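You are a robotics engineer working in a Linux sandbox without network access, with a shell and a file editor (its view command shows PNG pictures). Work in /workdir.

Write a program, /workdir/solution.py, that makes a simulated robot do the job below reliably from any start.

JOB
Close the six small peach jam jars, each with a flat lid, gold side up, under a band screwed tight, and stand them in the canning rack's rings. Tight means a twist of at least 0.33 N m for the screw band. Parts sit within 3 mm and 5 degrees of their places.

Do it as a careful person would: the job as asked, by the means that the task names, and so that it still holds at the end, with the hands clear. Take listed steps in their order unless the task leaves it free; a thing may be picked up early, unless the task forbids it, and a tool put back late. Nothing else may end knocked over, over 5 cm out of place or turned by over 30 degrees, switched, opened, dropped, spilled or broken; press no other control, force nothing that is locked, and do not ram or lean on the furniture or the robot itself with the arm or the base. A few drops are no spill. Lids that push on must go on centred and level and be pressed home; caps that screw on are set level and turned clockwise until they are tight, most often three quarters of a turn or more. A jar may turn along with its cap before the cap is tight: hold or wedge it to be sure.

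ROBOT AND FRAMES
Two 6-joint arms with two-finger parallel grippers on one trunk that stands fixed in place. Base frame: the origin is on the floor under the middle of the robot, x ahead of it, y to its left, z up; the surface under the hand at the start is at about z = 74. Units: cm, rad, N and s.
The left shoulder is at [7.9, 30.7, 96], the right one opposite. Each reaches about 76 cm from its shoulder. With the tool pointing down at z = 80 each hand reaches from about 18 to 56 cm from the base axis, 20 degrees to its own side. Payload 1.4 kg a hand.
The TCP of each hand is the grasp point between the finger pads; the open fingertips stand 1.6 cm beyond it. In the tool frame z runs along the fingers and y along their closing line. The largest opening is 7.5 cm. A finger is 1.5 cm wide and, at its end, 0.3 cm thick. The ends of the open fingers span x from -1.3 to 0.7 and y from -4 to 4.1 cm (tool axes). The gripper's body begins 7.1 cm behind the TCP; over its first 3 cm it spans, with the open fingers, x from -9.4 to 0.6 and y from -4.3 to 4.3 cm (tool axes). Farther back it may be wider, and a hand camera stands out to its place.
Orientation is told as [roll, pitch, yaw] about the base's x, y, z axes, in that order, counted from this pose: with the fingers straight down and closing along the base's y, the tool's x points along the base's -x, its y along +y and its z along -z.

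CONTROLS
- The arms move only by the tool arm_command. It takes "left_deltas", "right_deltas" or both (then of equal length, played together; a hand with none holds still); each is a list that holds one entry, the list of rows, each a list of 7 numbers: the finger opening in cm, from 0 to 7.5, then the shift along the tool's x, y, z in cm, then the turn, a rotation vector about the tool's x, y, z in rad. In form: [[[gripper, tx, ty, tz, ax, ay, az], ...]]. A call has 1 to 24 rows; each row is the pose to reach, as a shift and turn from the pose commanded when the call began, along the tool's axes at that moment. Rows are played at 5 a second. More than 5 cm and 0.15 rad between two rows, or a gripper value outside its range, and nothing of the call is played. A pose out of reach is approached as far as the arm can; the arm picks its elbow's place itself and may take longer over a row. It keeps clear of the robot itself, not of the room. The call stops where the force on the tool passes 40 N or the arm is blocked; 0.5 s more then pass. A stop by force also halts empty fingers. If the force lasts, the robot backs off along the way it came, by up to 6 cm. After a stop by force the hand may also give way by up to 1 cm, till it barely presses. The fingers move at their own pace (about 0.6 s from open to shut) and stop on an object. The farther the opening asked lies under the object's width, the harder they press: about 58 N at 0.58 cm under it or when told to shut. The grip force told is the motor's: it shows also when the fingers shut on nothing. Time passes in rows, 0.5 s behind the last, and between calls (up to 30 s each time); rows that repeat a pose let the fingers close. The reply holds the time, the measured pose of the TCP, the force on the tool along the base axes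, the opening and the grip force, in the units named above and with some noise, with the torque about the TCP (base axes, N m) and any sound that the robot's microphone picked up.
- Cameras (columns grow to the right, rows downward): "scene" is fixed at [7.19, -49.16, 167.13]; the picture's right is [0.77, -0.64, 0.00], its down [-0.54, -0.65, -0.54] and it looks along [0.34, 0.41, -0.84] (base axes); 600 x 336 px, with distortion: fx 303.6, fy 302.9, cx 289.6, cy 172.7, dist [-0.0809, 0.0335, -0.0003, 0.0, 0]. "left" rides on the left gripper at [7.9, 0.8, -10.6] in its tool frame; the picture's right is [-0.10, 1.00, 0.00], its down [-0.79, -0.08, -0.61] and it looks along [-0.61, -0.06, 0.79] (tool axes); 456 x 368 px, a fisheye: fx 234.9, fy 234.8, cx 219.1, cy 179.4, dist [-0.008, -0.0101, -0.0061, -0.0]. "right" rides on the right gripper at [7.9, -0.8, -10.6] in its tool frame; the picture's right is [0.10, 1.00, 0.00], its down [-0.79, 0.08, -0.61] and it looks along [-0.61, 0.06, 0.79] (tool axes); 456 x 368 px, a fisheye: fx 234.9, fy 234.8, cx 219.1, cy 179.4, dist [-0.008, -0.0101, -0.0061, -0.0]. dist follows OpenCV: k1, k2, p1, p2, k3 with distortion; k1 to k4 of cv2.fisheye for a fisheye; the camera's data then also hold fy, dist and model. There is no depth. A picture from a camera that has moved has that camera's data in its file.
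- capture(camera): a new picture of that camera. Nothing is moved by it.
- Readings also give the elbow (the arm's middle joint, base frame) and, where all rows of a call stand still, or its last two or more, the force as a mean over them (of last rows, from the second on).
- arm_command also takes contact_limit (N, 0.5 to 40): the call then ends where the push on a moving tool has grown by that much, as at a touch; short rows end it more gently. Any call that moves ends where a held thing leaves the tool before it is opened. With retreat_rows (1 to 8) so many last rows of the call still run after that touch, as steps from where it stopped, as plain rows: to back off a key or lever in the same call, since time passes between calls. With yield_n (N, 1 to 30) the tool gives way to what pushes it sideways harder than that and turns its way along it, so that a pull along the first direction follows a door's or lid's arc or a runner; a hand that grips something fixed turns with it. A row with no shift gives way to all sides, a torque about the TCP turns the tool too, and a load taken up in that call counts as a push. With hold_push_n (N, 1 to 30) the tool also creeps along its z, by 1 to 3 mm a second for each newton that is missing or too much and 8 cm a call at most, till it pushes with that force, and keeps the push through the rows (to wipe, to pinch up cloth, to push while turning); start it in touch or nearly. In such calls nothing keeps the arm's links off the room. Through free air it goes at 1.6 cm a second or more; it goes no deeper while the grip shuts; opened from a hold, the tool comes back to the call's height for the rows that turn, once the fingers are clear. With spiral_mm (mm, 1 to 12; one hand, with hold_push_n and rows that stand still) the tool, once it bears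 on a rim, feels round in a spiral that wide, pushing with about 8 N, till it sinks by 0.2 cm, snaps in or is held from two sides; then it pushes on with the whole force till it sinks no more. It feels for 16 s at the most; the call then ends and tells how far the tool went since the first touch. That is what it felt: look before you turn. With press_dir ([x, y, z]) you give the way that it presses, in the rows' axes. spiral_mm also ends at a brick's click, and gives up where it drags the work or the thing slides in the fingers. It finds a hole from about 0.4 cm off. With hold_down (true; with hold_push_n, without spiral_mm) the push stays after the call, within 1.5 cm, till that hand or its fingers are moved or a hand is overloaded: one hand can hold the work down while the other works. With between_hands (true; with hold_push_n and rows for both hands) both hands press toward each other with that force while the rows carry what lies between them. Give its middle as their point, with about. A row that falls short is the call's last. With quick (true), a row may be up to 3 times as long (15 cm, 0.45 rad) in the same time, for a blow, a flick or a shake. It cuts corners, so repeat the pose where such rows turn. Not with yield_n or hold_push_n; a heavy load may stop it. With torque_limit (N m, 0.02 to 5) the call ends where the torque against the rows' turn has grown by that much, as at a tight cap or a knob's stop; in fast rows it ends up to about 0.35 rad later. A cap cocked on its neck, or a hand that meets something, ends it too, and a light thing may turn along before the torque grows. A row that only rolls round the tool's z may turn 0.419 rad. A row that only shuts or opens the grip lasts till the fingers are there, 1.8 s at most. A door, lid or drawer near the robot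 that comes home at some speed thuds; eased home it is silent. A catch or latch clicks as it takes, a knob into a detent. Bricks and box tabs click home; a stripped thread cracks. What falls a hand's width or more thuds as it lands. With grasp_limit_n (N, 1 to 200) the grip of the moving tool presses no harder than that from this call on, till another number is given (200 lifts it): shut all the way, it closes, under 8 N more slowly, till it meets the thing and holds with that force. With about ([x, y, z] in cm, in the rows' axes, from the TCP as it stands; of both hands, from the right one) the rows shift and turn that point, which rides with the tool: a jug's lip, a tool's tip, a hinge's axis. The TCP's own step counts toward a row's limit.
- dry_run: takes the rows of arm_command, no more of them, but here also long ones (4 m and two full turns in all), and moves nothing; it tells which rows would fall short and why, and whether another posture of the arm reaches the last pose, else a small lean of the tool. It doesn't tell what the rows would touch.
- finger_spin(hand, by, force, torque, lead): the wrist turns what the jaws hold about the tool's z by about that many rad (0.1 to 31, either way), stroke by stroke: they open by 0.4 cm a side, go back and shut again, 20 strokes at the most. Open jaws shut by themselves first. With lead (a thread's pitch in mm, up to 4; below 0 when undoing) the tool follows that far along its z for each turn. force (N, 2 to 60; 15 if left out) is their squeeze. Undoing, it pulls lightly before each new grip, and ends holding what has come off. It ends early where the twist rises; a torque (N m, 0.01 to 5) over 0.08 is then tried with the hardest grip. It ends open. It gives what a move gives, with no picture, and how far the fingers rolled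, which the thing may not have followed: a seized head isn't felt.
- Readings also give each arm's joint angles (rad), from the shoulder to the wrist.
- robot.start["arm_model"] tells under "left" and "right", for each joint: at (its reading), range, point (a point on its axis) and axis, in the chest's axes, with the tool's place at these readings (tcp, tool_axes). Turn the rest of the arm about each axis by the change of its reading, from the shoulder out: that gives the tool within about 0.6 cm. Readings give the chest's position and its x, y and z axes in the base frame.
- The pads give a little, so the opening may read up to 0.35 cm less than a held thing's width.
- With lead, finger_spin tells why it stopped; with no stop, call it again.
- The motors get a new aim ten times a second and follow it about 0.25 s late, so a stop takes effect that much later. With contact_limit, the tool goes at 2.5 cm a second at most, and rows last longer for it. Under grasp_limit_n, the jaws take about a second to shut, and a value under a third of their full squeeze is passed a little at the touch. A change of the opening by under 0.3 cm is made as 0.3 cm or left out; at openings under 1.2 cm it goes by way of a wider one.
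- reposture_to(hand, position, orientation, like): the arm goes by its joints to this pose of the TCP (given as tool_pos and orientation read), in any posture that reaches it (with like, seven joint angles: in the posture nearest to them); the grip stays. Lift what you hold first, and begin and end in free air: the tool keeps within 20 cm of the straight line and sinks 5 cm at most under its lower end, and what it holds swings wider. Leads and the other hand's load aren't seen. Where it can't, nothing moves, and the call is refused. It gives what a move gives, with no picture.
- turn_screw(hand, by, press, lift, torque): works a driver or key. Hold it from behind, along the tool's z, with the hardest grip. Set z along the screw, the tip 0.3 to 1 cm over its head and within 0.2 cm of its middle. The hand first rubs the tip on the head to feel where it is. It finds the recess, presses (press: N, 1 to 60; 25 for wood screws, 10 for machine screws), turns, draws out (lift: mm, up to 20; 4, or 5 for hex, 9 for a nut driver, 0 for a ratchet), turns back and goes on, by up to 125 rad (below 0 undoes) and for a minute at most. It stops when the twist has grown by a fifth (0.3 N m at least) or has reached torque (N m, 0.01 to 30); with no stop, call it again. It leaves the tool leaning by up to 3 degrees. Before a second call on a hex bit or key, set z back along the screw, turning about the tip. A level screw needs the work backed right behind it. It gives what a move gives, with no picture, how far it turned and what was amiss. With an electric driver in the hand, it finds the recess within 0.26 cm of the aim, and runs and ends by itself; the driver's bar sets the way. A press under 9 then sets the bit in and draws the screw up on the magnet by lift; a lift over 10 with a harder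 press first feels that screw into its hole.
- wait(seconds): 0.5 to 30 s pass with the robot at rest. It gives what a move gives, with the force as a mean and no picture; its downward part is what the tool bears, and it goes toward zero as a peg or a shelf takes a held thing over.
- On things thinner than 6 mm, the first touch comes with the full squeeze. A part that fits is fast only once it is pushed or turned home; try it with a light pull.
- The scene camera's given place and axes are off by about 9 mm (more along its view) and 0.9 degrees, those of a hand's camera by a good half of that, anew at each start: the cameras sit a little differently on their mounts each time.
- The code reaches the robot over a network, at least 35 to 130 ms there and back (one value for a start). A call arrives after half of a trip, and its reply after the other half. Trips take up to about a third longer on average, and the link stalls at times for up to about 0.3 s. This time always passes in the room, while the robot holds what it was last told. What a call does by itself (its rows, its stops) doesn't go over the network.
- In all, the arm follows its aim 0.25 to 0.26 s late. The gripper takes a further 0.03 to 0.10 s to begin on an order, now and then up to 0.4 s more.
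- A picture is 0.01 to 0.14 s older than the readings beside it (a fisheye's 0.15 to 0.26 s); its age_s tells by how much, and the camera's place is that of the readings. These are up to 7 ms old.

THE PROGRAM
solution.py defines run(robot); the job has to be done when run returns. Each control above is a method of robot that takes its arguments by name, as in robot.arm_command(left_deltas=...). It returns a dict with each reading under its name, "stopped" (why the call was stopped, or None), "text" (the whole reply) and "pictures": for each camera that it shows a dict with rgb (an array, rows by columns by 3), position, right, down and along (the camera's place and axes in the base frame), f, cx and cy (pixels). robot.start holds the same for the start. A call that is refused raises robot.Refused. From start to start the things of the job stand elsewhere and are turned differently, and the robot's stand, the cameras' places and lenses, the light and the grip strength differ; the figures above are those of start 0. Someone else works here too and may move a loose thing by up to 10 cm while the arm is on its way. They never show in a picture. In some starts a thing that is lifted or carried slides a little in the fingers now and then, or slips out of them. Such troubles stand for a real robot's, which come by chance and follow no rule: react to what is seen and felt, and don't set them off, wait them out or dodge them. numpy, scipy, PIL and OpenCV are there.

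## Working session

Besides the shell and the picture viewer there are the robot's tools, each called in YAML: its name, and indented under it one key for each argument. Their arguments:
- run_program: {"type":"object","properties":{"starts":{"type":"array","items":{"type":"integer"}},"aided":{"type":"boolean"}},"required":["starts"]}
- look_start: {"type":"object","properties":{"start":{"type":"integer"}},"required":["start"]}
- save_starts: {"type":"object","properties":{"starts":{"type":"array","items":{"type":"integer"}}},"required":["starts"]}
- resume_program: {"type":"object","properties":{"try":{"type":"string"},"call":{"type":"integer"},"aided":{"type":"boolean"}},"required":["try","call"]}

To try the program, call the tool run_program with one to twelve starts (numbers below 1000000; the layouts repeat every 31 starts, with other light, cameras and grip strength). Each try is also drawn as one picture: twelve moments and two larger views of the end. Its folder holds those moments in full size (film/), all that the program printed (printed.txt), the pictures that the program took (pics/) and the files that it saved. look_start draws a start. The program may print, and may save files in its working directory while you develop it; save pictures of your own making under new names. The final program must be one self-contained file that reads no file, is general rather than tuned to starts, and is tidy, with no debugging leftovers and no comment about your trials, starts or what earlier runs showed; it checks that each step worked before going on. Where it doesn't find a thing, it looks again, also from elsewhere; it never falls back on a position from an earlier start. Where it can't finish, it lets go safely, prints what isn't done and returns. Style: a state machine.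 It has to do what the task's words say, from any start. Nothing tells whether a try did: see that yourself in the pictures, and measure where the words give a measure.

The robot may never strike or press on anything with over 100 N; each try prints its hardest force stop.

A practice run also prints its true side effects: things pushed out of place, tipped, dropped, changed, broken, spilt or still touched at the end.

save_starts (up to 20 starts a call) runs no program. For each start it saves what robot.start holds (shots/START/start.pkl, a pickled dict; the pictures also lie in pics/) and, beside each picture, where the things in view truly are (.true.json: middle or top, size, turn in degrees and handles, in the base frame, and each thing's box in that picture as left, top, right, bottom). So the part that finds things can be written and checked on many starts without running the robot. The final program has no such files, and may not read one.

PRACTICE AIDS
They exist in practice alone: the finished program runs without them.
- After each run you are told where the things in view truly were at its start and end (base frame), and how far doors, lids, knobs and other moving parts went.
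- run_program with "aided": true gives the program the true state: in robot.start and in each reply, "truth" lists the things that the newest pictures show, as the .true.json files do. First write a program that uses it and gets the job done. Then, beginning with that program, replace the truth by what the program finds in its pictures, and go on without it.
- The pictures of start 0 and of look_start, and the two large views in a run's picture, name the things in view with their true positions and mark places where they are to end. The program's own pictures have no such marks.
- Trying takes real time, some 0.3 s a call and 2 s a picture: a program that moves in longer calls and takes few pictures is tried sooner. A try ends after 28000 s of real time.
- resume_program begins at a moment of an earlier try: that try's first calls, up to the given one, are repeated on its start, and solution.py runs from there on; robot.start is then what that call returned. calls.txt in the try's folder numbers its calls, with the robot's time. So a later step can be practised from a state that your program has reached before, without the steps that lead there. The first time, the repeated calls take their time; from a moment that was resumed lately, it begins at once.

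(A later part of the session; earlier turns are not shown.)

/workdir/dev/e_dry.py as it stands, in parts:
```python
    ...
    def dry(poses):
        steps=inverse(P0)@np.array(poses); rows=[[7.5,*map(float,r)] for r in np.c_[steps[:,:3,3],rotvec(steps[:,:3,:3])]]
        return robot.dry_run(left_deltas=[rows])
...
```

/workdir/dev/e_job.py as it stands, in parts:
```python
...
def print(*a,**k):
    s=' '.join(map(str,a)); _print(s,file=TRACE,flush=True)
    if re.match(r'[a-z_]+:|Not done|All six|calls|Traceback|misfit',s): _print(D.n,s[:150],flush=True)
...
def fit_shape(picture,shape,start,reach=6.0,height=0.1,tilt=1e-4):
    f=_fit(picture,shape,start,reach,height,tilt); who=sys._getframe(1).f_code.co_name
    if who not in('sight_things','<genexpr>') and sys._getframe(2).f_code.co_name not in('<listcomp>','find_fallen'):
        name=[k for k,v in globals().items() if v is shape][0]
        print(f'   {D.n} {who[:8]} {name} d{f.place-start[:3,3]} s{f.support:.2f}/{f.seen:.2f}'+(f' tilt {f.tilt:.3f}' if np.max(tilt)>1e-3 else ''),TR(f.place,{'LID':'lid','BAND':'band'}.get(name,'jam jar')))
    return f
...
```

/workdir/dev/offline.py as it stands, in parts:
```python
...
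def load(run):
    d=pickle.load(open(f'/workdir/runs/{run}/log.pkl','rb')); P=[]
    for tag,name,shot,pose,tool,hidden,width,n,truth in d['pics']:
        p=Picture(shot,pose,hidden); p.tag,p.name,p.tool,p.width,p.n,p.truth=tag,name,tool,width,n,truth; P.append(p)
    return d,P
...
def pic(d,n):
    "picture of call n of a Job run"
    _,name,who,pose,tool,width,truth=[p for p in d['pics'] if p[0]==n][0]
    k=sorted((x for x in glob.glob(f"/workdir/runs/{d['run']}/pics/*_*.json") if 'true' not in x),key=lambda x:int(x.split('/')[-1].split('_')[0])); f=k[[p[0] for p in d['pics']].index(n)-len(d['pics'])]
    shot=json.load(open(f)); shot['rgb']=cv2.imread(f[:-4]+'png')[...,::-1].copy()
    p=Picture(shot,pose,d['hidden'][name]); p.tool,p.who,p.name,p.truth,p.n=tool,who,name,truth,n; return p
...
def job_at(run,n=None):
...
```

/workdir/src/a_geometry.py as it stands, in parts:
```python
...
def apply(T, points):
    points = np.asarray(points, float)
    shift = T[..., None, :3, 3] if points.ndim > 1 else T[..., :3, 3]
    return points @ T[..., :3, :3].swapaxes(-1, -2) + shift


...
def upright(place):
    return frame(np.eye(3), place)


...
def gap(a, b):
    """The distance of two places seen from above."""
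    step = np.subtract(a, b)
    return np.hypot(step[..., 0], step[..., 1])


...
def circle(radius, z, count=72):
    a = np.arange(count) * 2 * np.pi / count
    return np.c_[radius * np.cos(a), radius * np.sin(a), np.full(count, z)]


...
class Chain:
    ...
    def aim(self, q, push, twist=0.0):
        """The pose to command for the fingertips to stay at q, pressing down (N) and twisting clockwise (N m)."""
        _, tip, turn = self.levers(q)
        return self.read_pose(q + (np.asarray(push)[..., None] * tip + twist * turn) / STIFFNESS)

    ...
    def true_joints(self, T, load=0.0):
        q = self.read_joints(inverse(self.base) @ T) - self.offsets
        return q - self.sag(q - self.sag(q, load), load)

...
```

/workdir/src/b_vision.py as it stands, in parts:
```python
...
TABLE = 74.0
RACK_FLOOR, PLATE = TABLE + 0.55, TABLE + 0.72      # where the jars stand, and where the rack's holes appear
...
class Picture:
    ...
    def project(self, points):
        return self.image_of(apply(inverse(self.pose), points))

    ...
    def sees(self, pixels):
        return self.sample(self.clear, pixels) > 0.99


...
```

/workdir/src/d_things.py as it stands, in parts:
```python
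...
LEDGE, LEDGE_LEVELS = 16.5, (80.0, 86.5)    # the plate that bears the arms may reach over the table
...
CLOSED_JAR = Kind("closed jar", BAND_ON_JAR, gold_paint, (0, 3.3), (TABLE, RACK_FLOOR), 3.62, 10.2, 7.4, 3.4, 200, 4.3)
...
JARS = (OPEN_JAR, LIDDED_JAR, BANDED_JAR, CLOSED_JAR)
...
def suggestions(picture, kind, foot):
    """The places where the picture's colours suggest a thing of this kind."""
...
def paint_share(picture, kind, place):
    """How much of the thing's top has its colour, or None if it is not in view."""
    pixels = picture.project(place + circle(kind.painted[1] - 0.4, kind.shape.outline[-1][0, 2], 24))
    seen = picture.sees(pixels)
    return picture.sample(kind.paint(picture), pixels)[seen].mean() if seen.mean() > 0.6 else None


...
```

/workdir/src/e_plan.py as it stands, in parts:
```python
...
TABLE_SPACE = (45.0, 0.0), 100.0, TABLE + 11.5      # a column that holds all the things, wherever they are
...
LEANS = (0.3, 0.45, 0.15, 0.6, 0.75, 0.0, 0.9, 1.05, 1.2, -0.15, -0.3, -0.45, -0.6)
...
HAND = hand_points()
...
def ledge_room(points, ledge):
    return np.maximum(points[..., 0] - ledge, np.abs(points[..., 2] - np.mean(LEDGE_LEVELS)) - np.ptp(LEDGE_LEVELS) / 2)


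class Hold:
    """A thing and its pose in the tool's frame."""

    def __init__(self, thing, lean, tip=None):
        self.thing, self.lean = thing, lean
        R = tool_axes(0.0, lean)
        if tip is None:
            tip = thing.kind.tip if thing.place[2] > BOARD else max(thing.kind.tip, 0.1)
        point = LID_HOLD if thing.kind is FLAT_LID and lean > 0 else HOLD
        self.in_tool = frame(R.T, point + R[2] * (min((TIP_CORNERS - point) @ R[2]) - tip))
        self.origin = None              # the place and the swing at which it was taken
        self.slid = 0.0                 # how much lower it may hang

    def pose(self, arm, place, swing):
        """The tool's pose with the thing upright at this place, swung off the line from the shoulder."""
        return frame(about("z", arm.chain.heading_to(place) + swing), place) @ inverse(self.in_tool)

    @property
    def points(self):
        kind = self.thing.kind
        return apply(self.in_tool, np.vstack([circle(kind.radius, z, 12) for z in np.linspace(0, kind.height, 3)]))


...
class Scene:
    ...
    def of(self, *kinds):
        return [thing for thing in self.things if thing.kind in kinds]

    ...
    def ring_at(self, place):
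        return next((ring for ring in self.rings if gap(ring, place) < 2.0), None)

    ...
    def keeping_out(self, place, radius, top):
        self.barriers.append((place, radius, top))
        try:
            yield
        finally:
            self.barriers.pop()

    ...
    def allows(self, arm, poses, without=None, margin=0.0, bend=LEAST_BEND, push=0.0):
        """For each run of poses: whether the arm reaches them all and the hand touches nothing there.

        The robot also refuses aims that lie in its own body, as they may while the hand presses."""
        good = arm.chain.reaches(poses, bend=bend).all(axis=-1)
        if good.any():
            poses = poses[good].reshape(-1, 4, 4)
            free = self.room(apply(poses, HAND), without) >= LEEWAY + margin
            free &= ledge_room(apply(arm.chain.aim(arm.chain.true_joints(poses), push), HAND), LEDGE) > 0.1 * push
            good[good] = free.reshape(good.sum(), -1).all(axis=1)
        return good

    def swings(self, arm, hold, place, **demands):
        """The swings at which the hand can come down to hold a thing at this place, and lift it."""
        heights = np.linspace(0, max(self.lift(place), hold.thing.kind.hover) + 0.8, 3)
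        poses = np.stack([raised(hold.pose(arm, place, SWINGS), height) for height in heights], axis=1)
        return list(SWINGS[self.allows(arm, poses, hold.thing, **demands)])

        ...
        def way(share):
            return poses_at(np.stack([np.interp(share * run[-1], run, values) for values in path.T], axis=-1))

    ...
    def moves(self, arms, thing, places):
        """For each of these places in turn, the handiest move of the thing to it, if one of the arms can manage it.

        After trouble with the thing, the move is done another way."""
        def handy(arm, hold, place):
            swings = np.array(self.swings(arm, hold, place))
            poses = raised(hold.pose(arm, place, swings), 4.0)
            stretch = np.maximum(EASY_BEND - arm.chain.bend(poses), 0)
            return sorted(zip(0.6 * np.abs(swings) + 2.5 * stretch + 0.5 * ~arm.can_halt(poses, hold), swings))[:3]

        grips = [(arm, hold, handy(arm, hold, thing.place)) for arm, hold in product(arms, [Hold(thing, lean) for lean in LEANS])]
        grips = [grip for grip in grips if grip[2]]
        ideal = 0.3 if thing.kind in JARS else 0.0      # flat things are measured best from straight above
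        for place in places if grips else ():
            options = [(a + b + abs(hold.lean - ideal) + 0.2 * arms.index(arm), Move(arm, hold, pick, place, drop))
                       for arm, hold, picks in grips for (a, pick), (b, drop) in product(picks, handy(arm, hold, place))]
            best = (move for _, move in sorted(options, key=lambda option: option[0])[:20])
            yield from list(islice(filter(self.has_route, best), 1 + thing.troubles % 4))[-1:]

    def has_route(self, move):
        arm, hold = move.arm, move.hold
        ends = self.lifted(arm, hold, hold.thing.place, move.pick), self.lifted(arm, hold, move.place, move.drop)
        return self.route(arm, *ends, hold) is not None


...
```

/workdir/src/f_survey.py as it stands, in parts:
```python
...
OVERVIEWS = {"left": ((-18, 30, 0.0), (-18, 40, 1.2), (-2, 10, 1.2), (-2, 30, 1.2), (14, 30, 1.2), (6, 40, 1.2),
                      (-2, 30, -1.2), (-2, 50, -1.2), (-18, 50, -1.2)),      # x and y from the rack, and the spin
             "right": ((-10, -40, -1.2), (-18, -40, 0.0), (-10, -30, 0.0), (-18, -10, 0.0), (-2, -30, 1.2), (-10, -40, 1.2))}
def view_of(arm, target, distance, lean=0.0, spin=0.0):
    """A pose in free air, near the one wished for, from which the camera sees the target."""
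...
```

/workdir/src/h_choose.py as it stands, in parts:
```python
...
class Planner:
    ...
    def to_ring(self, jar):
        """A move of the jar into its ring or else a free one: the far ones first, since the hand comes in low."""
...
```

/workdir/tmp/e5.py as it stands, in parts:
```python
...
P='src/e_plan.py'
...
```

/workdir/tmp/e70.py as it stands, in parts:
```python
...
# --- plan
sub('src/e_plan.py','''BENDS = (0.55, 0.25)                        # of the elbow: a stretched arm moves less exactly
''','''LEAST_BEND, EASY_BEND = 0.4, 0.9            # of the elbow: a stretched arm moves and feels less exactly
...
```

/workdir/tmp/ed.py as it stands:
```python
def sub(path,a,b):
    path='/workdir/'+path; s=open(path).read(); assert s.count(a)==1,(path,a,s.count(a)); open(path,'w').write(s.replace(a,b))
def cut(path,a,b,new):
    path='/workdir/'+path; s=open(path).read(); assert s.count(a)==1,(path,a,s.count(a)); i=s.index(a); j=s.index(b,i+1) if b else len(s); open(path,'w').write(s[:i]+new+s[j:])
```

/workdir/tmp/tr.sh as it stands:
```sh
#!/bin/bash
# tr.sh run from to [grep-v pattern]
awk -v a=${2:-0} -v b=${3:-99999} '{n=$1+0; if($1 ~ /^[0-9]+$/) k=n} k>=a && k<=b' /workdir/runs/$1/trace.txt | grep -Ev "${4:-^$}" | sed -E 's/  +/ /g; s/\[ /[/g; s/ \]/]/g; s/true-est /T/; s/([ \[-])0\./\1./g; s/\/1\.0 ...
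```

View /workdir/tmp/a.png

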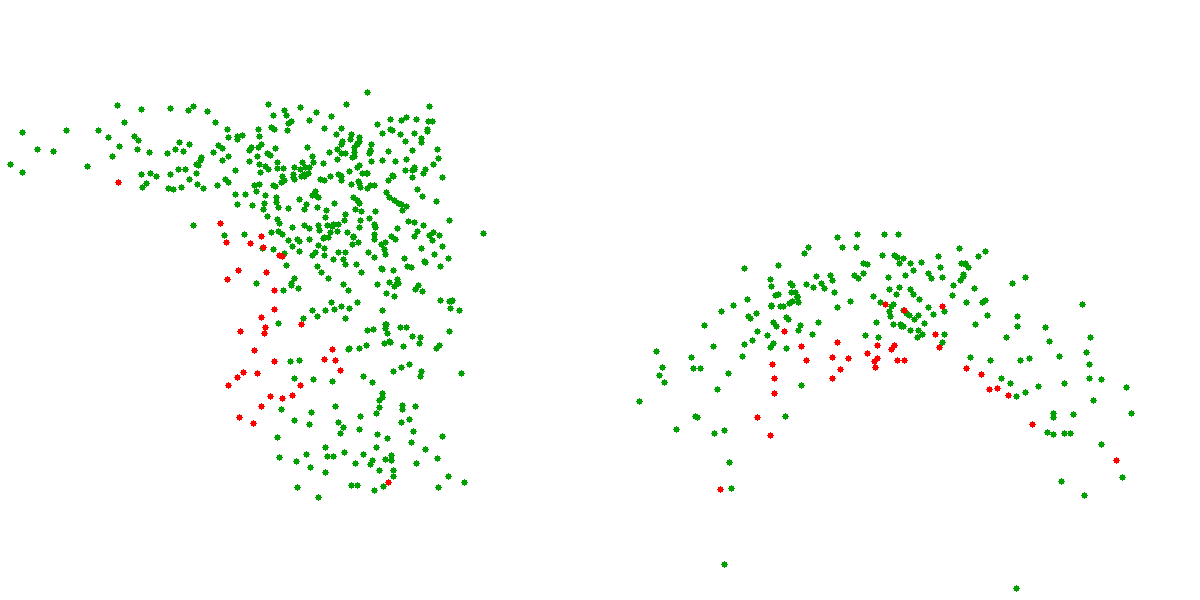

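```bash
cd /workdir; cat > tmp/p.py <<'EOF'
from ed import *
sub('src/e_plan.py', """class Hold:
    \"\"\"A thing and""", """def body_room(points):
    \"\"\"How far each point is from the ledge and the arms' feet, where the robot itself takes them to be.\"\"\"
    x, y, z = np.moveaxis(points, -1, 0)
    return np.minimum(ledge_room(points, LEDGE), np.maximum(np.hypot(x - 6, np.abs(y) - 30) - 7.1, z - 102))


class Hold:
    \"\"\"A thing and""")
sub('src/e_plan.py', "free &= ledge_room(apply(arm.chain.aim(arm.chain.true_joints(poses), push), HAND), LEDGE) > 0.1 * push", "free &= body_room(apply(arm.chain.aim(arm.chain.true_joints(poses), push), HAND)) > 0.1 * push")
sub('src/e_plan.py', """            best = (move for _, move in sorted(options, key=lambda option: option[0])[:20])
            yield from list(islice(filter(self.has_route, best), 1 + thing.troubles % 4))[-1:]
""", """            found = {}
            for _, move in sorted(options, key=lambda option: option[0])[:20 + 10 * (thing.troubles % 3)]:
                if len(found) <= thing.troubles % 3 and (move.arm, move.hold) not in found and self.has_route(move):
                    found[move.arm, move.hold] = move
            yield from list(found.values())[-1:]
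""")
sub('src/e_plan.py', "After trouble with the thing, the move is done another way.", "After trouble with the thing, it is gripped another way.")
EOF
cd tmp && python3 p.py; cd ..; grep -n islice src/*.py; cat > tmp/t.py <<'EOF'
exec(open('dev/offline.py').read())
o=pickle.load(open('runs/047_start13/dry.pkl','rb'))
B=np.array([T for T,t in o if 'body' in t]);F=np.array([T for T,t in o if 'every' in t])
print(np.sort(body_room(apply(B,HAND)).min(-1))[::-1][:6],(body_room(apply(F,HAND)).min(-1)<0).mean())
for run,n in (('045_start13',74),('045_start6',80),('045_start7',76),('045_start18',300)):
  J=job_at(run,n)
  jar=min(J.scene.of(*JARS),key=lambda j:j.place[0]); print(run,jar.place)
  for lean in LEANS:
    s=J.scene.swings(J.left,Hold(jar,lean),jar.place)
    if s: print(' ',lean,np.array(s))
EOF
python3 tmp/t.py; tmp/tr.sh 045_start19 1100 1400 | grep -E "^[0-9]+ [A-Z]|OFF|release|grasp|Not" | tail -32
```

```text
src/a_geometry.py:4:from itertools import islice, product
[ 2.32  0.22  0.04 -0.46 -0.57 -0.68] 0.2203023758099352
045_start13 [21.64 27.22 74.  ]
  -0.3 [0.   0.25 0.5 ]
  -0.45 [ 0.    0.25 -0.25  0.5 ]
  -0.6 [ 0.    0.25 -0.25  0.5 ]
045_start6 [19.43 24.44 74.  ]
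  -0.3 [0.25 0.5 ]
  -0.45 [0.25 0.5 ]
  -0.6 [0.25 0.5 ]
045_start7 [20.76 19.25 74.  ]
  0.0 [0.5 0.8]
  -0.15 [0.5 0.8]
  -0.3 [0.25 0.5  0.8  1.1 ]
  -0.45 [0.25 0.5  0.8  1.1 ]
  -0.6 [0.   0.25 0.5  0.8  1.1 ]
045_start18 [22.71 46.97 74.  ]
  0.3 [-0.8]
  0.15 [-0.5 -0.8 -1.1]
  0.6 [1.45]
  0.75 [1.45]
  0.0 [-0.5 -0.8 -1.1]
  -0.15 [-0.25 -0.5  -0.8  -1.1 ]
  -0.3 [-0.25 -0.5  -0.8  -1.1  -1.45]
  -0.45 [ 0.   -0.25 -0.5  -0.8  -1.1  -1.45]
  -0.6 [-0.5  -0.8  -1.1  -1.45]
1118 SHIFT right band [32.96 21.17 74.] lean .60 -.25 > [31.27 -35.11 74.] -.5
 1135 grasp [33.37 21.06 74.15] F[. .2 -.2] M[.01 .02 -.02] w7.16
 1146 release [31.25 -35.09 74.16] F[-1.2 -.2 4.1] M[-.05 .12 -.02] w7.16
1148 PUT_BAND right band [31.25 -35.09 74.] lean .00 .25 > [31.77 -21.06 83.3] 1.9
 1158 grasp [31.29 -35.08 74.08] F[-.5 -.2 .1] M[.01 -.01 .02] w7.13
1173 START_THREAD 
1178 SCREW_TIGHT 
 1210 release [31.32 -21. 73.77] F[. 1.1 .5] M[-.01 -.05 .01] w7.1
1212 STAND_IN_RACK right closed jar [31.32 -21. 73.91] lean .30 .0 > [34.21 -6.63 74.55] -.25
 1221 grasp [31.27 -20.94 73.93] F[-.9 .6 -.2] M[.02 . .] w7.1
 1234 release [34.15 -6.63 74.42] ring[-.06 . -.13] F[-1.4 .1 1.1] M[.11 -.01 .03] w7.07
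1236 CHECK_IN_RING 
 1238 OFF [-.14 -.1 -.] T[-.27 -.07 -.05]
1238 CENTRE_IN_RING 
 1248 grasp [34.11 -6.79 74.51] F[-.9 -.7 -.3] M[.04 -.02 .02] w7.22
 1254 release [34.13 -6.6 74.52] ring[-.08 .03 -.03] F[-.4 -.4 1.1] M[-.09 -.07 -.03] w7.22
1256 CHECK_IN_RING 
 1258 OFF [-.08 .02 -.] T[-.17 .03 -.05]
1258 SURVEY 
1291 GIVE_UP 
Not done: 0 of the jars are not closed tight, 2 do not stand in the rack.
```

```bash
cd /workdir; sed -i 's/from itertools import islice, product/from itertools import product/' src/a_geometry.py; tail -5 runs/045_start19/trace.txt; tmp/tr.sh 045_start19 0 1400 | grep -E "OFF|STAND_IN|SURVEY|\{"; cat > tmp/t.py <<'EOF'
exec(open('dev/offline.py').read())
for n in (1258,1291):
  J=job_at('045_start19',n); print(J.state,J.scene.rack[:3,3])
  for j in J.scene.things: print(j.kind.name,j.place,j.off,j.troubles,J.scene.ring_at(j.place),bool(J.planner.to_ring(j)) if j.kind is CLOSED_JAR else '')
EOF
python3 tmp/t.py
```

```text
1258 SURVEY 
   {'closed jar': 6} ('fallen', array([54.06, -6.07, 74.  ]), array([0.72, 0.53, 0.44])) ('fallen', array([43.46, -7.66, 74.  ]), array([0.37, 0.8 , 0.48])) ledge 16.2
1291 GIVE_UP 
Not done: 0 of the jars are not closed tight, 2 do not stand in the rack.
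calls 1291 setbacks 1 cpu 33
47 SURVEY 
 {'open jar': 6, 'lid': 6, 'band': 6} ledge 16.2
193 STAND_IN_RACK left closed jar [31.08 -27.07 73.99] lean .75 .0 > [53.63 2.72 74.55] .0
 223 OFF [-.42 .3 -.] T[-.33 .37 -.05]
 262 OFF [.02 .16 -.] T[.07 .17 -.05]
393 STAND_IN_RACK right closed jar [34.61 -31.95 74.02] lean .45 .0 > [53.5 -6.88 74.55] .0
 427 OFF [-.16 .05 -.] T[-.16 -.03 -.05]
541 STAND_IN_RACK left closed jar [31.6 -21.44 73.94] lean .60 .0 > [43.98 2.85 74.55] .0
 588 OFF [-.34 .26 -.] T[-.39 .3 -.05]
 610 OFF [.02 .08 -.] T[-.08 .1 -.05]
748 STAND_IN_RACK right closed jar [31.02 -21.29 73.94] lean .30 .0 > [43.85 -6.75 74.55] .0
 777 OFF [-.24 .03 -.] T[-.22 -. -.05]
 816 OFF [-. -.11 -.] T[-.02 -.1 -.05]
962 STAND_IN_RACK right closed jar [31.38 -21.03 73.93] lean .30 .0 > [34.33 2.97 74.55] .0
 988 OFF [-.13 -.08 -.] T[-.14 .03 -.05]
1086 SURVEY 
 {'jar with a lid': 1, 'closed jar': 5, 'band': 1} ('fallen', array([53.13, -5.99, 74.]), array([.05, .88, .47])) ('fallen', array([44.57, -6.79, 74.]
1212 STAND_IN_RACK right closed jar [31.32 -21. 73.91] lean .30 .0 > [34.21 -6.63 74.55] -.25
 1238 OFF [-.14 -.1 -.] T[-.27 -.07 -.05]
 1258 OFF [-.08 .02 -.] T[-.17 .03 -.05]
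1258 SURVEY 
 {'closed jar': 6} ('fallen', array([54.06, -6.07, 74.]), array([.72, .53, .44])) ('fallen', array([43.46, -7.66, 74.]), array([.37, .8 , .48])) ledge
survey [43.92 -1.95 74.72]
closed jar [34.02 -6.46 74.49] [-0.08  0.02 -0.  ] 1 [34.21 -6.63 74.55] True
closed jar [43.71  3.15 74.55] [ 0.02  0.08 -0.  ] 0 [43.98  2.85 74.55] True
closed jar [34.13  3.09 74.55] [-0.13 -0.08 -0.  ] 0 [34.33  2.97 74.55] True
closed jar [53.9   2.48 74.55] [ 0.02  0.16 -0.  ] 0 [53.63  2.72 74.55] True
closed jar [53.13 -5.99 74.  ] None 0 [53.5  -6.88 74.55] True
closed jar [44.57 -6.79 74.  ] None 0 [43.85 -6.75 74.55] True
give_up [43.92 -1.95 74.72]
closed jar [33.98  3.07 74.55] [-0.13 -0.08 -0.  ] 0 [34.33  2.97 74.55] True
closed jar [33.92 -6.54 74.55] [-0.08  0.02 -0.  ] 1 [34.21 -6.63 74.55] True
closed jar [44.07  3.07 74.55] [ 0.02  0.08 -0.  ] 0 [43.98  2.85 74.55] True
closed jar [53.88  2.5  74.55] [ 0.02  0.16 -0.  ] 0 [53.63  2.72 74.55] True
closed jar [54.06 -6.07 74.  ] None 0 [53.5  -6.88 74.55] True
closed jar [43.46 -7.66 74.  ] None 0 [43.85 -6.75 74.55] True
```

```bash
cd /workdir; sed -n 10,222p src/d_things.py
```

```text
def jam_paint(picture):
    return ramp(picture.colour, 0.25, 0.45) * ramp(picture.redness, 0.36, 0.44)


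def gold_paint(picture):
    return ramp(picture.colour, 0.24, 0.38) * ramp(picture.redness, 0.44, 0.38)


def brass_paint(picture):
    return ramp(picture.colour, 0.07, 0.2) * ramp(picture.redness, 0.5, 0.42)


@dataclass(eq=False)
class Kind:
    """How a sort of thing looks and how it is held."""
    name: str
    shape: Shape
    paint: object       # marks the pixels that have its colour
    painted: tuple      # the radii between which its top has that colour
    feet: tuple         # the levels on which it may stand
    radius: float
    height: float
    tip: float          # the fingertips' height over its foot when it is gripped
    hover: float        # the hand waits this far above that for a last look
    squeeze: float
    weight: float


OPEN_JAR = Kind("open jar", JAR, jam_paint, (0, 2.6), (TABLE,), 3.35, JAR_HEIGHT, 5.9, 5.2, 200, 4.2)
LIDDED_JAR = Kind("jar with a lid", LID_ON_JAR, gold_paint, (0, 3.1), (TABLE,), 3.35, 10.0, 5.9, 5.4, 200, 4.2)
BANDED_JAR = Kind("jar with a loose band", LOOSE_ON_JAR, gold_paint, (0, 3.3), (), 3.62, 10.9, 8.9, 2.6, 200, 4.3)
CLOSED_JAR = Kind("closed jar", BAND_ON_JAR, gold_paint, (0, 3.3), (TABLE, RACK_FLOOR), 3.62, 10.2, 7.4, 3.4, 200, 4.3)
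FLAT_LID = Kind("lid", LID, gold_paint, (0, 3.1), (POST, TABLE), 3.35, 0.4, -0.1, 1.6, 12, 0.0)
SCREW_BAND = Kind("band", BAND, brass_paint, (2.9, 3.6), (TABLE,), 3.62, BAND_HEIGHT, 0.35, 1.8, 40, 0.0)
JARS = (OPEN_JAR, LIDDED_JAR, BANDED_JAR, CLOSED_JAR)
KINDS = (*JARS, FLAT_LID, SCREW_BAND)


@dataclass(eq=False)
class Thing:
    kind: Kind
    place: np.ndarray           # the middle of its foot, or of what it covers when it has fallen over
    off: np.ndarray = None      # how far it was seen to stand from the middle of its ring
    fallen: np.ndarray = None   # its pose, if it lies on its side
    troubles: int = 0

    @property
    def radius(self):
        return self.kind.radius if self.fallen is None else 5.6

    @property
    def top(self):
        return self.place + (self.kind.height if self.fallen is None else 6.8 + 9.0 * abs(self.fallen[2, 2])) * Z

    @property
    def centred(self):
        return self.off is not None and np.hypot(*self.off[:2]) < CENTRED


def suggestions(picture, kind, foot):
    """The places where the picture's colours suggest a thing of this kind."""
    level = foot + kind.shape.outline[-1][0, 2]
    points = AREA + [0, 0, level]
    pixels = picture.project(points)
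    near = np.linalg.norm(points - picture.pose[:3, 3], axis=-1) < 2.5 * (picture.pose[2, 3] - level)
    paint = (picture.sample(kind.paint(picture), pixels) - 0.5) * (picture.sees(pixels) & near)
    radius = np.hypot(*np.mgrid[-13:14, -13:14]) * CELL
    low, high = kind.painted
    own = (radius >= low) & (radius <= high)
    others = [zone / zone.sum() for zone in (abs(radius - high - 1.15) < 0.45, radius < low - 1.3) if zone.any()]
    score = cv2.filter2D(paint.astype(np.float32), -1, (own / own.sum() - np.mean(others, axis=0)).astype(np.float32))
    return AREA[(score > 0.35) & (score >= cv2.dilate(score, np.ones((9, 9), np.uint8)))] + [0, 0, foot]


def paint_share(picture, kind, place):
    """How much of the thing's top has its colour, or None if it is not in view."""
    pixels = picture.project(place + circle(kind.painted[1] - 0.4, kind.shape.outline[-1][0, 2], 24))
    seen = picture.sees(pixels)
    return picture.sample(kind.paint(picture), pixels)[seen].mean() if seen.mean() > 0.6 else None


def find_jam(picture, place):
    """A jar's place, mended sideways by the jam that shows through its glass; None if it is not about there."""
    side = np.cross([0, 0, 1], picture.pose[:3, 3] - place)
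    side /= np.linalg.norm(side)
    steps, shifts = np.arange(-6.0, 6.01, 0.05), np.arange(-1.5, 1.51, 0.05)
    jam = ramp(picture.colour, 0.12, 0.32) * ramp(picture.redness, 0.34, 0.42) * ramp(picture.redness, 0.8, 0.65)
    across = place + steps[:, None, None] * side + np.outer(np.arange(3.0, 6.1, 0.5), [0, 0, 1])
    profile = picture.sample(jam, picture.project(across)).mean(axis=1)
    beyond = np.abs(steps - shifts[:, None]) - 3.1
    flanks = -beyond * np.exp(-(beyond / 0.8) ** 2)
    match = flanks @ profile / np.maximum(flanks, 0).sum(axis=1)
    return place + side * shifts[np.argmax(match)] if match.max() > 0.4 else None


def sight_things(picture):
    """What a picture may show: each a kind, a level, a place and a merit."""
    for kind in KINDS:
        for foot in kind.feet:
            for place in suggestions(picture, kind, foot):
                fit = fit_shape(picture, kind.shape, upright(place), reach=5.0, height=0.02)
                if fit.support > 0.55 and fit.seen > 0.6:
                    nearness = 30 / np.linalg.norm(fit.place - picture.pose[:3, 3])
                    yield kind, foot, fit.place, (fit.support - 0.53) * fit.seen * nearness ** 2


def find_things(pictures, sightings):
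    """The things on which the pictures agree, the surest first."""
    claims = []
    for kind, foot, place, _ in sightings:
        places, merits = zip(*[(p, m) for k, f, p, m in sightings if k is kind and f == foot and gap(p, place) < 1.2])
        claims.append((sum(merits), Thing(kind, np.r_[np.average(places, axis=0, weights=merits)[:2], foot])))
    things = []
    for merit, thing in sorted(claims, key=lambda claim: -claim[0]):
        if merit < 0.1 or any(gap(thing.place, other.place) < 5.5 for other in things):
            continue
        if thing.kind in JARS:
            shares = [paint_share(p, thing.kind, thing.place) for p in pictures if gap(p.pose[:3, 3], thing.place) < 42]
            shares = [share for share in shares if share is not None]
            if not shares or np.mean(np.array(shares) > 0.5) < 0.6:
                continue
        things.append(thing)
    return things


def lying(place, heading, slope):
    """The pose of a jar on its side, with its middle over this place; its top may rest on something."""
    R = about("z", heading) @ about("y", np.pi / 2 - slope)
    return frame(R, [*(place - 4.9 * R[:, 2])[:2], TABLE + 3.1 * np.cos(slope)])


def fit_fallen(picture, jar, pose):
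    """How well the jar, on its side at about this pose, fits the picture, and its exact pose.

    Its band tells which end is the top; so does the place that it fell from."""
    shape = CLOSED_ON_SIDE if jar.kind in JARS[2:] else OPEN_ON_SIDE
    fit = fit_shape(picture, shape, pose, reach=12.0, tilt=np.array([0.2, 0.08]))
    top, foot = (picture.sample(gold_paint(picture), picture.project(apply(fit.pose, circle(3.5, z, 24)[8:17])))
                 for z in (9.4, 1.0))
    away = (apply(fit.pose, 4.9 * Z) - (jar.place if jar.fallen is None else jar.fallen[:3, 3])) @ fit.pose[:3, 2]
    ends = 0.3 * np.mean(top - foot) if shape is CLOSED_ON_SIDE else 0.4 * min(np.sign(away), 0.0)
    return fit.support * min(1.0, 2 * fit.seen) + ends, fit.pose


def lay_down(jar, pose):
    jar.fallen, jar.place, jar.off = pose, np.r_[apply(pose, 4.9 * Z)[:2], TABLE], None
    jar.kind = OPEN_JAR if jar.kind is LIDDED_JAR else jar.kind


def find_fallen(pictures, jar, others):
    """The pose at which a missing jar lies on its side, or None: the pictures agree on jam where no jar stands."""
    points, votes, views = AREA + (TABLE + 3.4) * Z, 0.0, 0.3
    for picture in pictures:
        pixels = picture.project(points)
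        seen = picture.sees(pixels) & (gap(points, picture.pose[:3, 3]) < 1.5 * (picture.pose[2, 3] - TABLE))
        votes, views = votes + seen * picture.sample(jam_paint(picture), pixels), views + seen
    blobs = gaussian_filter(votes / views, 2.0 / CELL) - gaussian_filter(votes / views, 5.0 / CELL)
    peaks = AREA[(blobs > 0.15) & (blobs >= cv2.dilate(blobs, np.ones((9, 9), np.uint8)))] + TABLE * Z
    for place in peaks[np.argsort(gap(peaks, jar.place))]:
        if any(gap(place, other.place) < 6.0 for other in others):
            continue
        shown = [picture for picture in pictures if picture.sees(picture.project(place + circle(5.0, 3.4, 8))).all()]
        shown = sorted(shown, key=lambda picture: gap(picture.pose[:3, 3], place))[:3]
        guesses = [fit_fallen(picture, jar, lying(place, heading, slope))
                   for picture, heading, slope in product(shown, np.arange(0, 6.2, 0.3), (0.05, 0.5))]
        trials = [[fit_fallen(picture, jar, pose) for picture in shown]
                  for _, pose in sorted(guesses, key=lambda fit: -fit[0])[:8]]
        fits = max(trials, key=lambda fits: sum(merit for merit, _ in fits), default=[(0.0, None)])
        merit, pose = max(fits, key=lambda fit: fit[0])
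        if merit > 0.6:
            return pose
    return None


def rack_holes(picture):
    found = find_holes(picture)
    return np.empty((0, 3)) if found is None else picture.on_plane(found[0], PLATE)


def hole_errors(rack, places):
    """How far each place lies from the nearest hole of a rack at this pose."""
    cells = apply(inverse(rack), places)[:, :2] / HOLE_PITCH + (HOLE_COUNT - 1) / 2
    return (cells - np.clip(np.round(cells), 0, HOLE_COUNT - 1)) * HOLE_PITCH @ rack[:3, :2].T


def is_astray(rack, holes):
    return len(holes) > 0 and np.mean(np.linalg.norm(hole_errors(rack, holes), axis=1) > 0.7) > 0.15


def rack_shift(picture, rack, near):
    """How far the holes round a place appear from where they belong, or None if too few of them show."""
    places = dark_spots(picture)[1]
    errors = hole_errors(rack, places[np.linalg.norm(places - near, axis=1) < 13.0])
    errors = errors[np.linalg.norm(errors, axis=1) < 0.7]
    if len(errors) < 5:
        return None
    agreeing = errors[np.linalg.norm(errors - np.median(errors, axis=0), axis=1) < 0.2]
    return agreeing.mean(axis=0) if len(agreeing) >= max(5, 0.6 * len(errors)) else None


def find_rack(views):
    """The rack's pose from the holes seen in several views, or None."""
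    holes = max(views, key=len)
    distances, nearest = cKDTree(holes).query(holes, 3)
    steps = (holes[nearest[:, 1:]] - holes[:, None])[distances[:, 1:] < 1.2 * HOLE_PITCH]
    R = rot([0, 0, np.angle(np.exp(4j * np.arctan2(steps[:, 1], steps[:, 0])).mean()) / 4])
    phase = np.angle(np.exp(2j * np.pi * (holes @ R)[:, :2] / HOLE_PITCH).mean(axis=0))
    grid = frame(R, R @ [*phase * HOLE_PITCH / (2 * np.pi), PLATE])
    rack = rack_in_grid(apply(inverse(grid), np.vstack(views)))
    return None if rack is None else grid @ rack


def find_ledge(picture):
```

```bash
cd /workdir; cat > tmp/t.py <<'EOF'
exec(open('dev/offline.py').read())
J=job_at('045_start19',1258); d=J.d
ns=[p[0] for p in d['pics'] if 1258<p[0]<=1291]; P=[pic(d,n) for n in ns]; print(ns)
for place in ([53.5,-6.88,74.55],[43.85,-6.75,74.55]):
  place=np.array(place); print(place)
  for p in P:
    s=paint_share(p,CLOSED_JAR,place)
    if s is None: continue
    f=fit_shape(p,CLOSED_JAR.shape,upright(place),reach=5.0,height=0.02)
    sug=[x for x in suggestions(p,CLOSED_JAR,RACK_FLOOR) if gap(x,place)<3]
    print('  ',p.n,p.name,'d %.0f share %.2f'%(gap(p.pose[:3,3],place),s),'fit %.2f/%.2f'%(f.support,f.seen),f.place-place,sug)
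ims=[p.rgb[...,::-1] for p in P if paint_share(p,CLOSED_JAR,place) is not None][:8]
while len(ims)%4: ims.append(ims[0]*0)
cv2.imwrite('tmp/a.png',np.vstack([np.hstack(ims[i:i+4]) for i in range(0,len(ims),4)]))
EOF
python3 tmp/t.py
```

```text
[1261, 1263, 1265, 1267, 1269, 1271, 1273, 1275, 1277, 1280, 1282, 1284, 1286, 1288, 1290]
[53.5  -6.88 74.55]
   1265 left d 29 share 0.85 fit 0.70/0.60 [-0.41 -0.17 -0.  ] [array([53.2 , -6.  , 74.55])]
[43.85 -6.75 74.55]
   1261 left d 42 share 0.59 fit 0.54/1.00 [-0.79  0.19 -0.  ] [array([42.4 , -5.6 , 74.55])]
   1265 left d 26 share 0.61 fit 0.68/0.59 [-0.12 -0.22  0.  ] [array([43.2 , -6.  , 74.55])]
   1267 left d 44 share 0.06 fit 0.62/1.00 [-0.38  0.84 -0.  ] []
```

View /workdir/tmp/a.png

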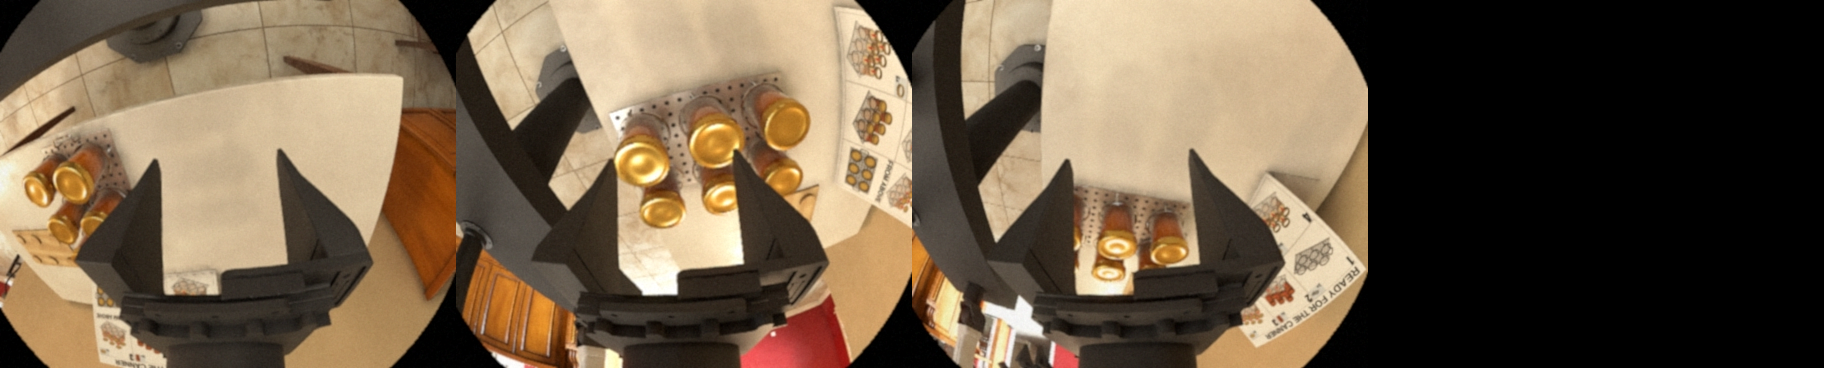

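```bash
cd /workdir; tmp/tr.sh 045_start12 505 830 | cut -c1-170; cat tmp/vv.py; cat tmp/jumps.py | head -20; python3 tmp/jumps.py 045_start12 | tail -22
```

```text
 510 release [27.27 -9.64 73.6] F[-.6 -1.1 -1.5] M[.03 -.09 .02] w7.19
512 STAND_IN_RACK right closed jar [27.27 -9.64 73.96] lean .60 .25 > [52.98 -.52 74.55] .0
 514 locate BAND_ON_JAR d[-.04 .07 -.01] s0.87 T[-.06 -.09 .01]
 516 last_loo BAND_ON_JAR d[-.01 -.02 .02] s0.84 T[-.04 -.08 -.01]
 520 grasp [27.25 -9.61 74.01] F[-.6 -.6 -.1] M[.06 -.01 -.01] w7.19
 522 lift [27.14 -9.69 76.25] F[.3 -.4 -5.5] M[. .01 -.01] w7.19
 [524] stopped: stopped in row 8 (right hand): the held thing left the tool; the commanded pose is now the measured one
stand_in_rack: stopped in row 8 (right hand): the held thing left the tool; the commanded pose is now the measured one
524 RECOVER 
 525 release [45.51 -3.11 81.42] F[-1.4 -1.3 -.2] M[-.01 .03 .02] w0.0
528 SURVEY 
 {'open jar': 3, 'closed jar': 3, 'lid': 3, 'band': 3} ('fallen', array([54.81, -12.83, 74.]), array([.45, -.75, .49])) ('fallen', array([33.75, -.56,
560 RAISE_JAR 
 right (0.0, .15, 7.5)
 564 fit_fall CLOSED_ON_SIDE d[.23 -.66 .06] s0.68 tilt 1.49 T[-4.1 2.98 -3.55] t86
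 566 fit_fall CLOSED_ON_SIDE d[-.12 .2 .01] s0.76 tilt 1.49 T[-3.98 2.78 -3.56] t86
587 RAISE_JAR 
 right (3.14, -.45, 7.5)
 590 fit_fall CLOSED_ON_SIDE d[-.9 -.24 -.] s0.19 tilt 1.04 T[1.5 -.79 -2.21]
raise_jar: the fallen jar is not where it was
590 RECOVER 
593 SURVEY 
 {'open jar': 3, 'closed jar': 3, 'lid': 3, 'band': 3} ('fallen', array([53.26, -9.44, 74.]), array([.57, .65, .5])) ledge 16.3
625 RAISE_JAR 
 right (0.0, .6, 2.5)
 629 fit_fall CLOSED_ON_SIDE d[.4 -.3 -.02] s0.40 tilt 1.08 T[2.33 2.73 -2.22]
 632 fit_fall CLOSED_ON_SIDE d[-.14 -.03 .01] s0.39/0.64 tilt 1.06 T[2.47 2.76 -2.22]
 [646] stopped: stopped in row 5 (right hand): the held thing left the tool; the commanded pose is now the measured one
raise_jar: stopped in row 5 (right hand): the held thing left the tool; the commanded pose is now the measured one
646 RECOVER 
653 SURVEY 
 {'open jar': 3, 'closed jar': 3, 'lid': 3, 'band': 3} ('fallen', array([53.11, -11.05, 74.]), array([.31, -.83, .46])) ledge 16.3
685 RAISE_JAR 
 right (3.14, .0, 7.5)
 689 fit_fall CLOSED_ON_SIDE d[-.41 -1.11 -.] s0.20 tilt 1.10 T[1.71 -2.32 -2.2]
raise_jar: the fallen jar is not where it was
689 RECOVER 
692 SURVEY 
 {'open jar': 3, 'closed jar': 3, 'lid': 3, 'band': 3} ('fallen', array([53.11, -9.76, 74.]), array([.28, .81, .51])) ledge 16.3
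724 STAND_IN_RACK left closed jar [35.49 -1.84 74.] lean .60 .0 > [52.98 -.52 74.55] -.25
 726 locate BAND_ON_JAR d[.08 -.43 .01] s0.80 T[.03 .19 -.01]
 729 last_loo BAND_ON_JAR d[.07 .11 .09] s0.87 T[-.03 .08 -.09]
 736 grasp [35.62 -2.17 74.09] F[.8 -.1 -.1] M[.04 -.08 .] w7.19
 738 lift [35.58 -2.05 76.53] F[.4 -.6 -4.9] M[.02 .01 .02] w7.19
 [739] stopped: stopped in row 8 (left hand): the held thing left the tool; the commanded pose is now the measured one
stand_in_rack: stopped in row 8 (left hand): the held thing left the tool; the commanded pose is now the measured one
739 RECOVER 
 740 release [44.25 -2.55 84.16] ring[.86 -1.77 9.61] F[-.4 -.3 .6] M[-.04 -.02 .07] w0.0
743 SURVEY 
 {'open jar': 3, 'closed jar': 3, 'lid': 3, 'band': 3} ('fallen', array([53.18, -11.4 , 74.]), array([.26, -.87, .41])) ('fallen', array([28.6 , -2.23
775 RAISE_JAR 
 right (0.0, .0, 7.5)
 777 fit_fall CLOSED_ON_SIDE d[-.41 -.64 -.] s0.15 tilt 1.14 T[1.4 -2.63 -2.21]
raise_jar: the fallen jar is not where it was
777 RECOVER 
780 SURVEY 
 {'open jar': 3, 'closed jar': 3, 'lid': 3, 'band': 3} ('fallen', array([53. , -9.64, 74.]), array([.55, .67, .5])) ('fallen', array([28.59, -2.28, 74
812 RAISE_JAR 
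 right (0.0, .6, 2.5)
 815 fit_fall CLOSED_ON_SIDE d[-.07 -.02 -.02] s0.33 tilt 1.05 T[2.64 2.57 -2.2]
 818 fit_fall CLOSED_ON_SIDE d[.06 -.09 .01] s0.43/0.64 tilt 1.04 T[2.58 2.66 -2.22]
 [827] stopped: stopped in row 4 (right hand): the held thing left the tool; the commanded pose is now the measured one
raise_jar: stopped in row 4 (right hand): the held thing left the tool; the commanded pose is now the measured one
827 RECOVER 
calls 827 setbacks 7 cpu 44
# vv.py scale box run:n run:n ...
exec(open('dev/offline.py').read())
s=int(sys.argv[1]); box=None if sys.argv[2]=='-' else tuple(map(int,sys.argv[2].split(',')))
ims=[show(pic(loadrun(a.split(':')[0]),int(a.split(':')[1])),[],s,box) for a in sys.argv[3:]]
per=max(1,1400//ims[0].shape[1]); ims+=[0*ims[0]]*(-len(ims)%per if len(ims)>per else 0)
cv2.imwrite('tmp/a.png',np.vstack([np.hstack(ims[i:i+per]) for i in range(0,len(ims),per)]))
exec(open('dev/offline.py').read())
for run in sys.argv[1:]:
    d=loadrun(run); known=[]; print(run); chk=sorted(d['chk'])
    for n,name,who,pose,tool,width,truth in d['pics']:
        for t in truth or []:
            c=apply(d['M'],t['centre'])
            if t['foot_top_z'][0]>76 or 'rack' in t['name'] and 0: continue
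            if not any(k==t['name'] and gap(c,p)<0.7 for k,p in known):
                known.append((t['name'],c))
                if n>41:
                    st=max(k for k in chk if k<n); print('  ',n,d['chk'][st][0],who,t['name'][-8:],c,'t',t['tilt'],'tool',tool[:3,3],width)
045_start12
   100 shift let_go  jam jar [27.41 -2.96 78.9 ] t 0 tool [27.11 -2.66 81.7 ] 6.57
   162 start_thread lift  jam jar [24.6  -2.39 80.4 ] t 3 tool [24.25 -2.45 86.58] 7.19
   211 screw_tight let_go  jam jar [23.9 -2.5 79. ] t 3 tool [24.06 -2.56 84.54] 7.19
   241 shift let_go  jam jar [ 28.54 -16.05  78.9 ] t 0 tool [ 28.6  -15.41  81.7 ] 6.6
   272 stand_in_rack let_go  jam jar [ 53.18 -10.2   79.4 ] t 0 tool [ 52.98 -10.48  83.75] 7.1
   386 stand_in_rack let_go  jam jar [52.69  9.2  79.4 ] t 0 tool [52.31  9.43 83.59] 7.13
   415 shift let_go  jam jar [28.48 -9.95 78.9 ] t 1 tool [28.   -9.59 81.85] 6.6
   478 start_thread lift  jam jar [27.18 -9.57 80.8 ] t 1 tool [26.89 -9.   86.77] 7.19
   525 recover let_go  jam lid [29.96  1.96 77.6 ] t 86 tool [44.16 -4.22 90.39] 0.0
   525 recover let_go  jam jar [33.89 -1.   77.4 ] t 86 tool [44.16 -4.22 90.39] 0.0
   590 raise_jar look_from  jam jar [35.6  -2.08 78.9 ] t 0 tool [ 52.3  -12.21  95.73] 7.5
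   740 recover let_go  jam lid [23.9 -2.1 77.5] t 86 tool [43.08 -1.5  93.14] 0.0
   740 recover let_go  jam jar [28.8  -2.35 77.3 ] t 87 tool [43.08 -1.5  93.14] 0.0
```

```bash
cd /workdir; cat > tmp/cover.py <<'EOF'
exec(open('dev/offline.py').read())
import copy
runs=[r[5:] for r in sorted(glob.glob('runs/029_*')+glob.glob('runs/028_*')+glob.glob('runs/045_start[0-9]')+glob.glob('runs/045_start1[0-9]'))]
runs=list({r.split('start')[1]:r for r in runs}.values())
def cover(J,P,name,x,y,spin,pts):
    arm=getattr(J,name); sc=J.scene
    view=view_of(arm,np.array([max(sc.rack[0,3]+x,27.),sc.rack[1,3]+y,TABLE]),36,0.0,spin)
    with sc.keeping_out(*TABLE_SPACE):
        if view is None or not sc.allows(arm,view[None,None],margin=1.0)[0]: return np.zeros(len(pts))
    p=P[name]; p.pose=view@arm.mount
    return np.array([p.sees(p.project(q+circle(3.6,10,12))).mean()>.85 and np.linalg.norm(q+10*Z-p.pose[:3,3])<40 for q in pts])*1.
JS=[]
for run in runs:
    J=job_at(run,100); d=J.d; P={h:pic(d,[p[0] for p in d['pics'] if p[1]==h and p[0]>60][0]) for h in('left','right')}; JS.append((run,J,P))
    c=sum(cover(J,P,h,*v,J.scene.rings) for h in OVERVIEWS for v in OVERVIEWS[h]); J.c=c; print(run,J.scene.rack[:2,3],c)
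out=[]
for h,x,y,s in product(('left','right'),(-6,0,6),(-12,-6,0,6),(0.,1.2,-1.2)):
    cs=np.array([J.c+cover(J,P,h,x,y,s,J.scene.rings) for _,J,P in JS]); out.append(((cs==0).sum(),(cs==1).sum(),h,x,y,s))
print(sorted(out)[:8])
EOF
python3 tmp/cover.py
```

```text
029_start10 [42.51  9.05] [2. 3. 1. 1. 0. 0.]
045_start11 [44.47 19.33] [3. 0. 0. 1. 0. 4.]
045_start13 [35.86 11.11] [1. 2. 1. 3. 0. 1.]
028_start14 [39.89 19.95] [2. 0. 1. 1. 2. 4.]
045_start18 [40.91 13.31] [3. 1. 0. 1. 2. 3.]
028_start3 [48.68  8.11] [0. 2. 0. 1. 2. 2.]
028_start4 [51.14  9.97] [0. 1. 0. 2. 2. 2.]
045_start6 [41.68 15.31] [2. 1. 0. 1. 2. 3.]
045_start7 [39.02  5.  ] [0. 2. 0. 2. 2. 2.]
028_start8 [44.42  3.08] [3. 2. 0. 1. 0. 1.]
029_start0 [51.54  3.76] [0. 2. 0. 2. 2. 2.]
029_start1 [55.21 14.43] [1. 1. 0. 2. 2. 3.]
045_start12 [48.19 -0.65] [0. 2. 0. 2. 2. 1.]
029_start15 [50.2  19.98] [3. 0. 1. 1. 1. 4.]
029_start16 [44.01  5.23] [0. 1. 0. 2. 2. 2.]
029_start17 [48.65 -0.67] [0. 2. 0. 2. 2. 2.]
045_start19 [43.92 -1.95] [3. 2. 0. 0. 0. 1.]
045_start9 [48.67  9.51] [1. 1. 0. 2. 2. 3.]
[(np.int64(0), np.int64(38), 'left', 6, -6, 0.0), (np.int64(1), np.int64(37), 'left', 0, -12, 0.0), (np.int64(1), np.int64(39), 'right', -6, -6, -1.2), (np.int64(1), np.int64(39), 'right', 6, -6, 1.2), (np.int64(2), np.int64(32), 'right', 0, -12, 1.2), (np.int64(2), np.int64(34), 'left', 0, -6, -1.2), (np.int64(2), np.int64(36), 'right', 6, 0, 0.0), (np.int64(2), np.int64(39), 'left', 6, -12, 0.0)]
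```

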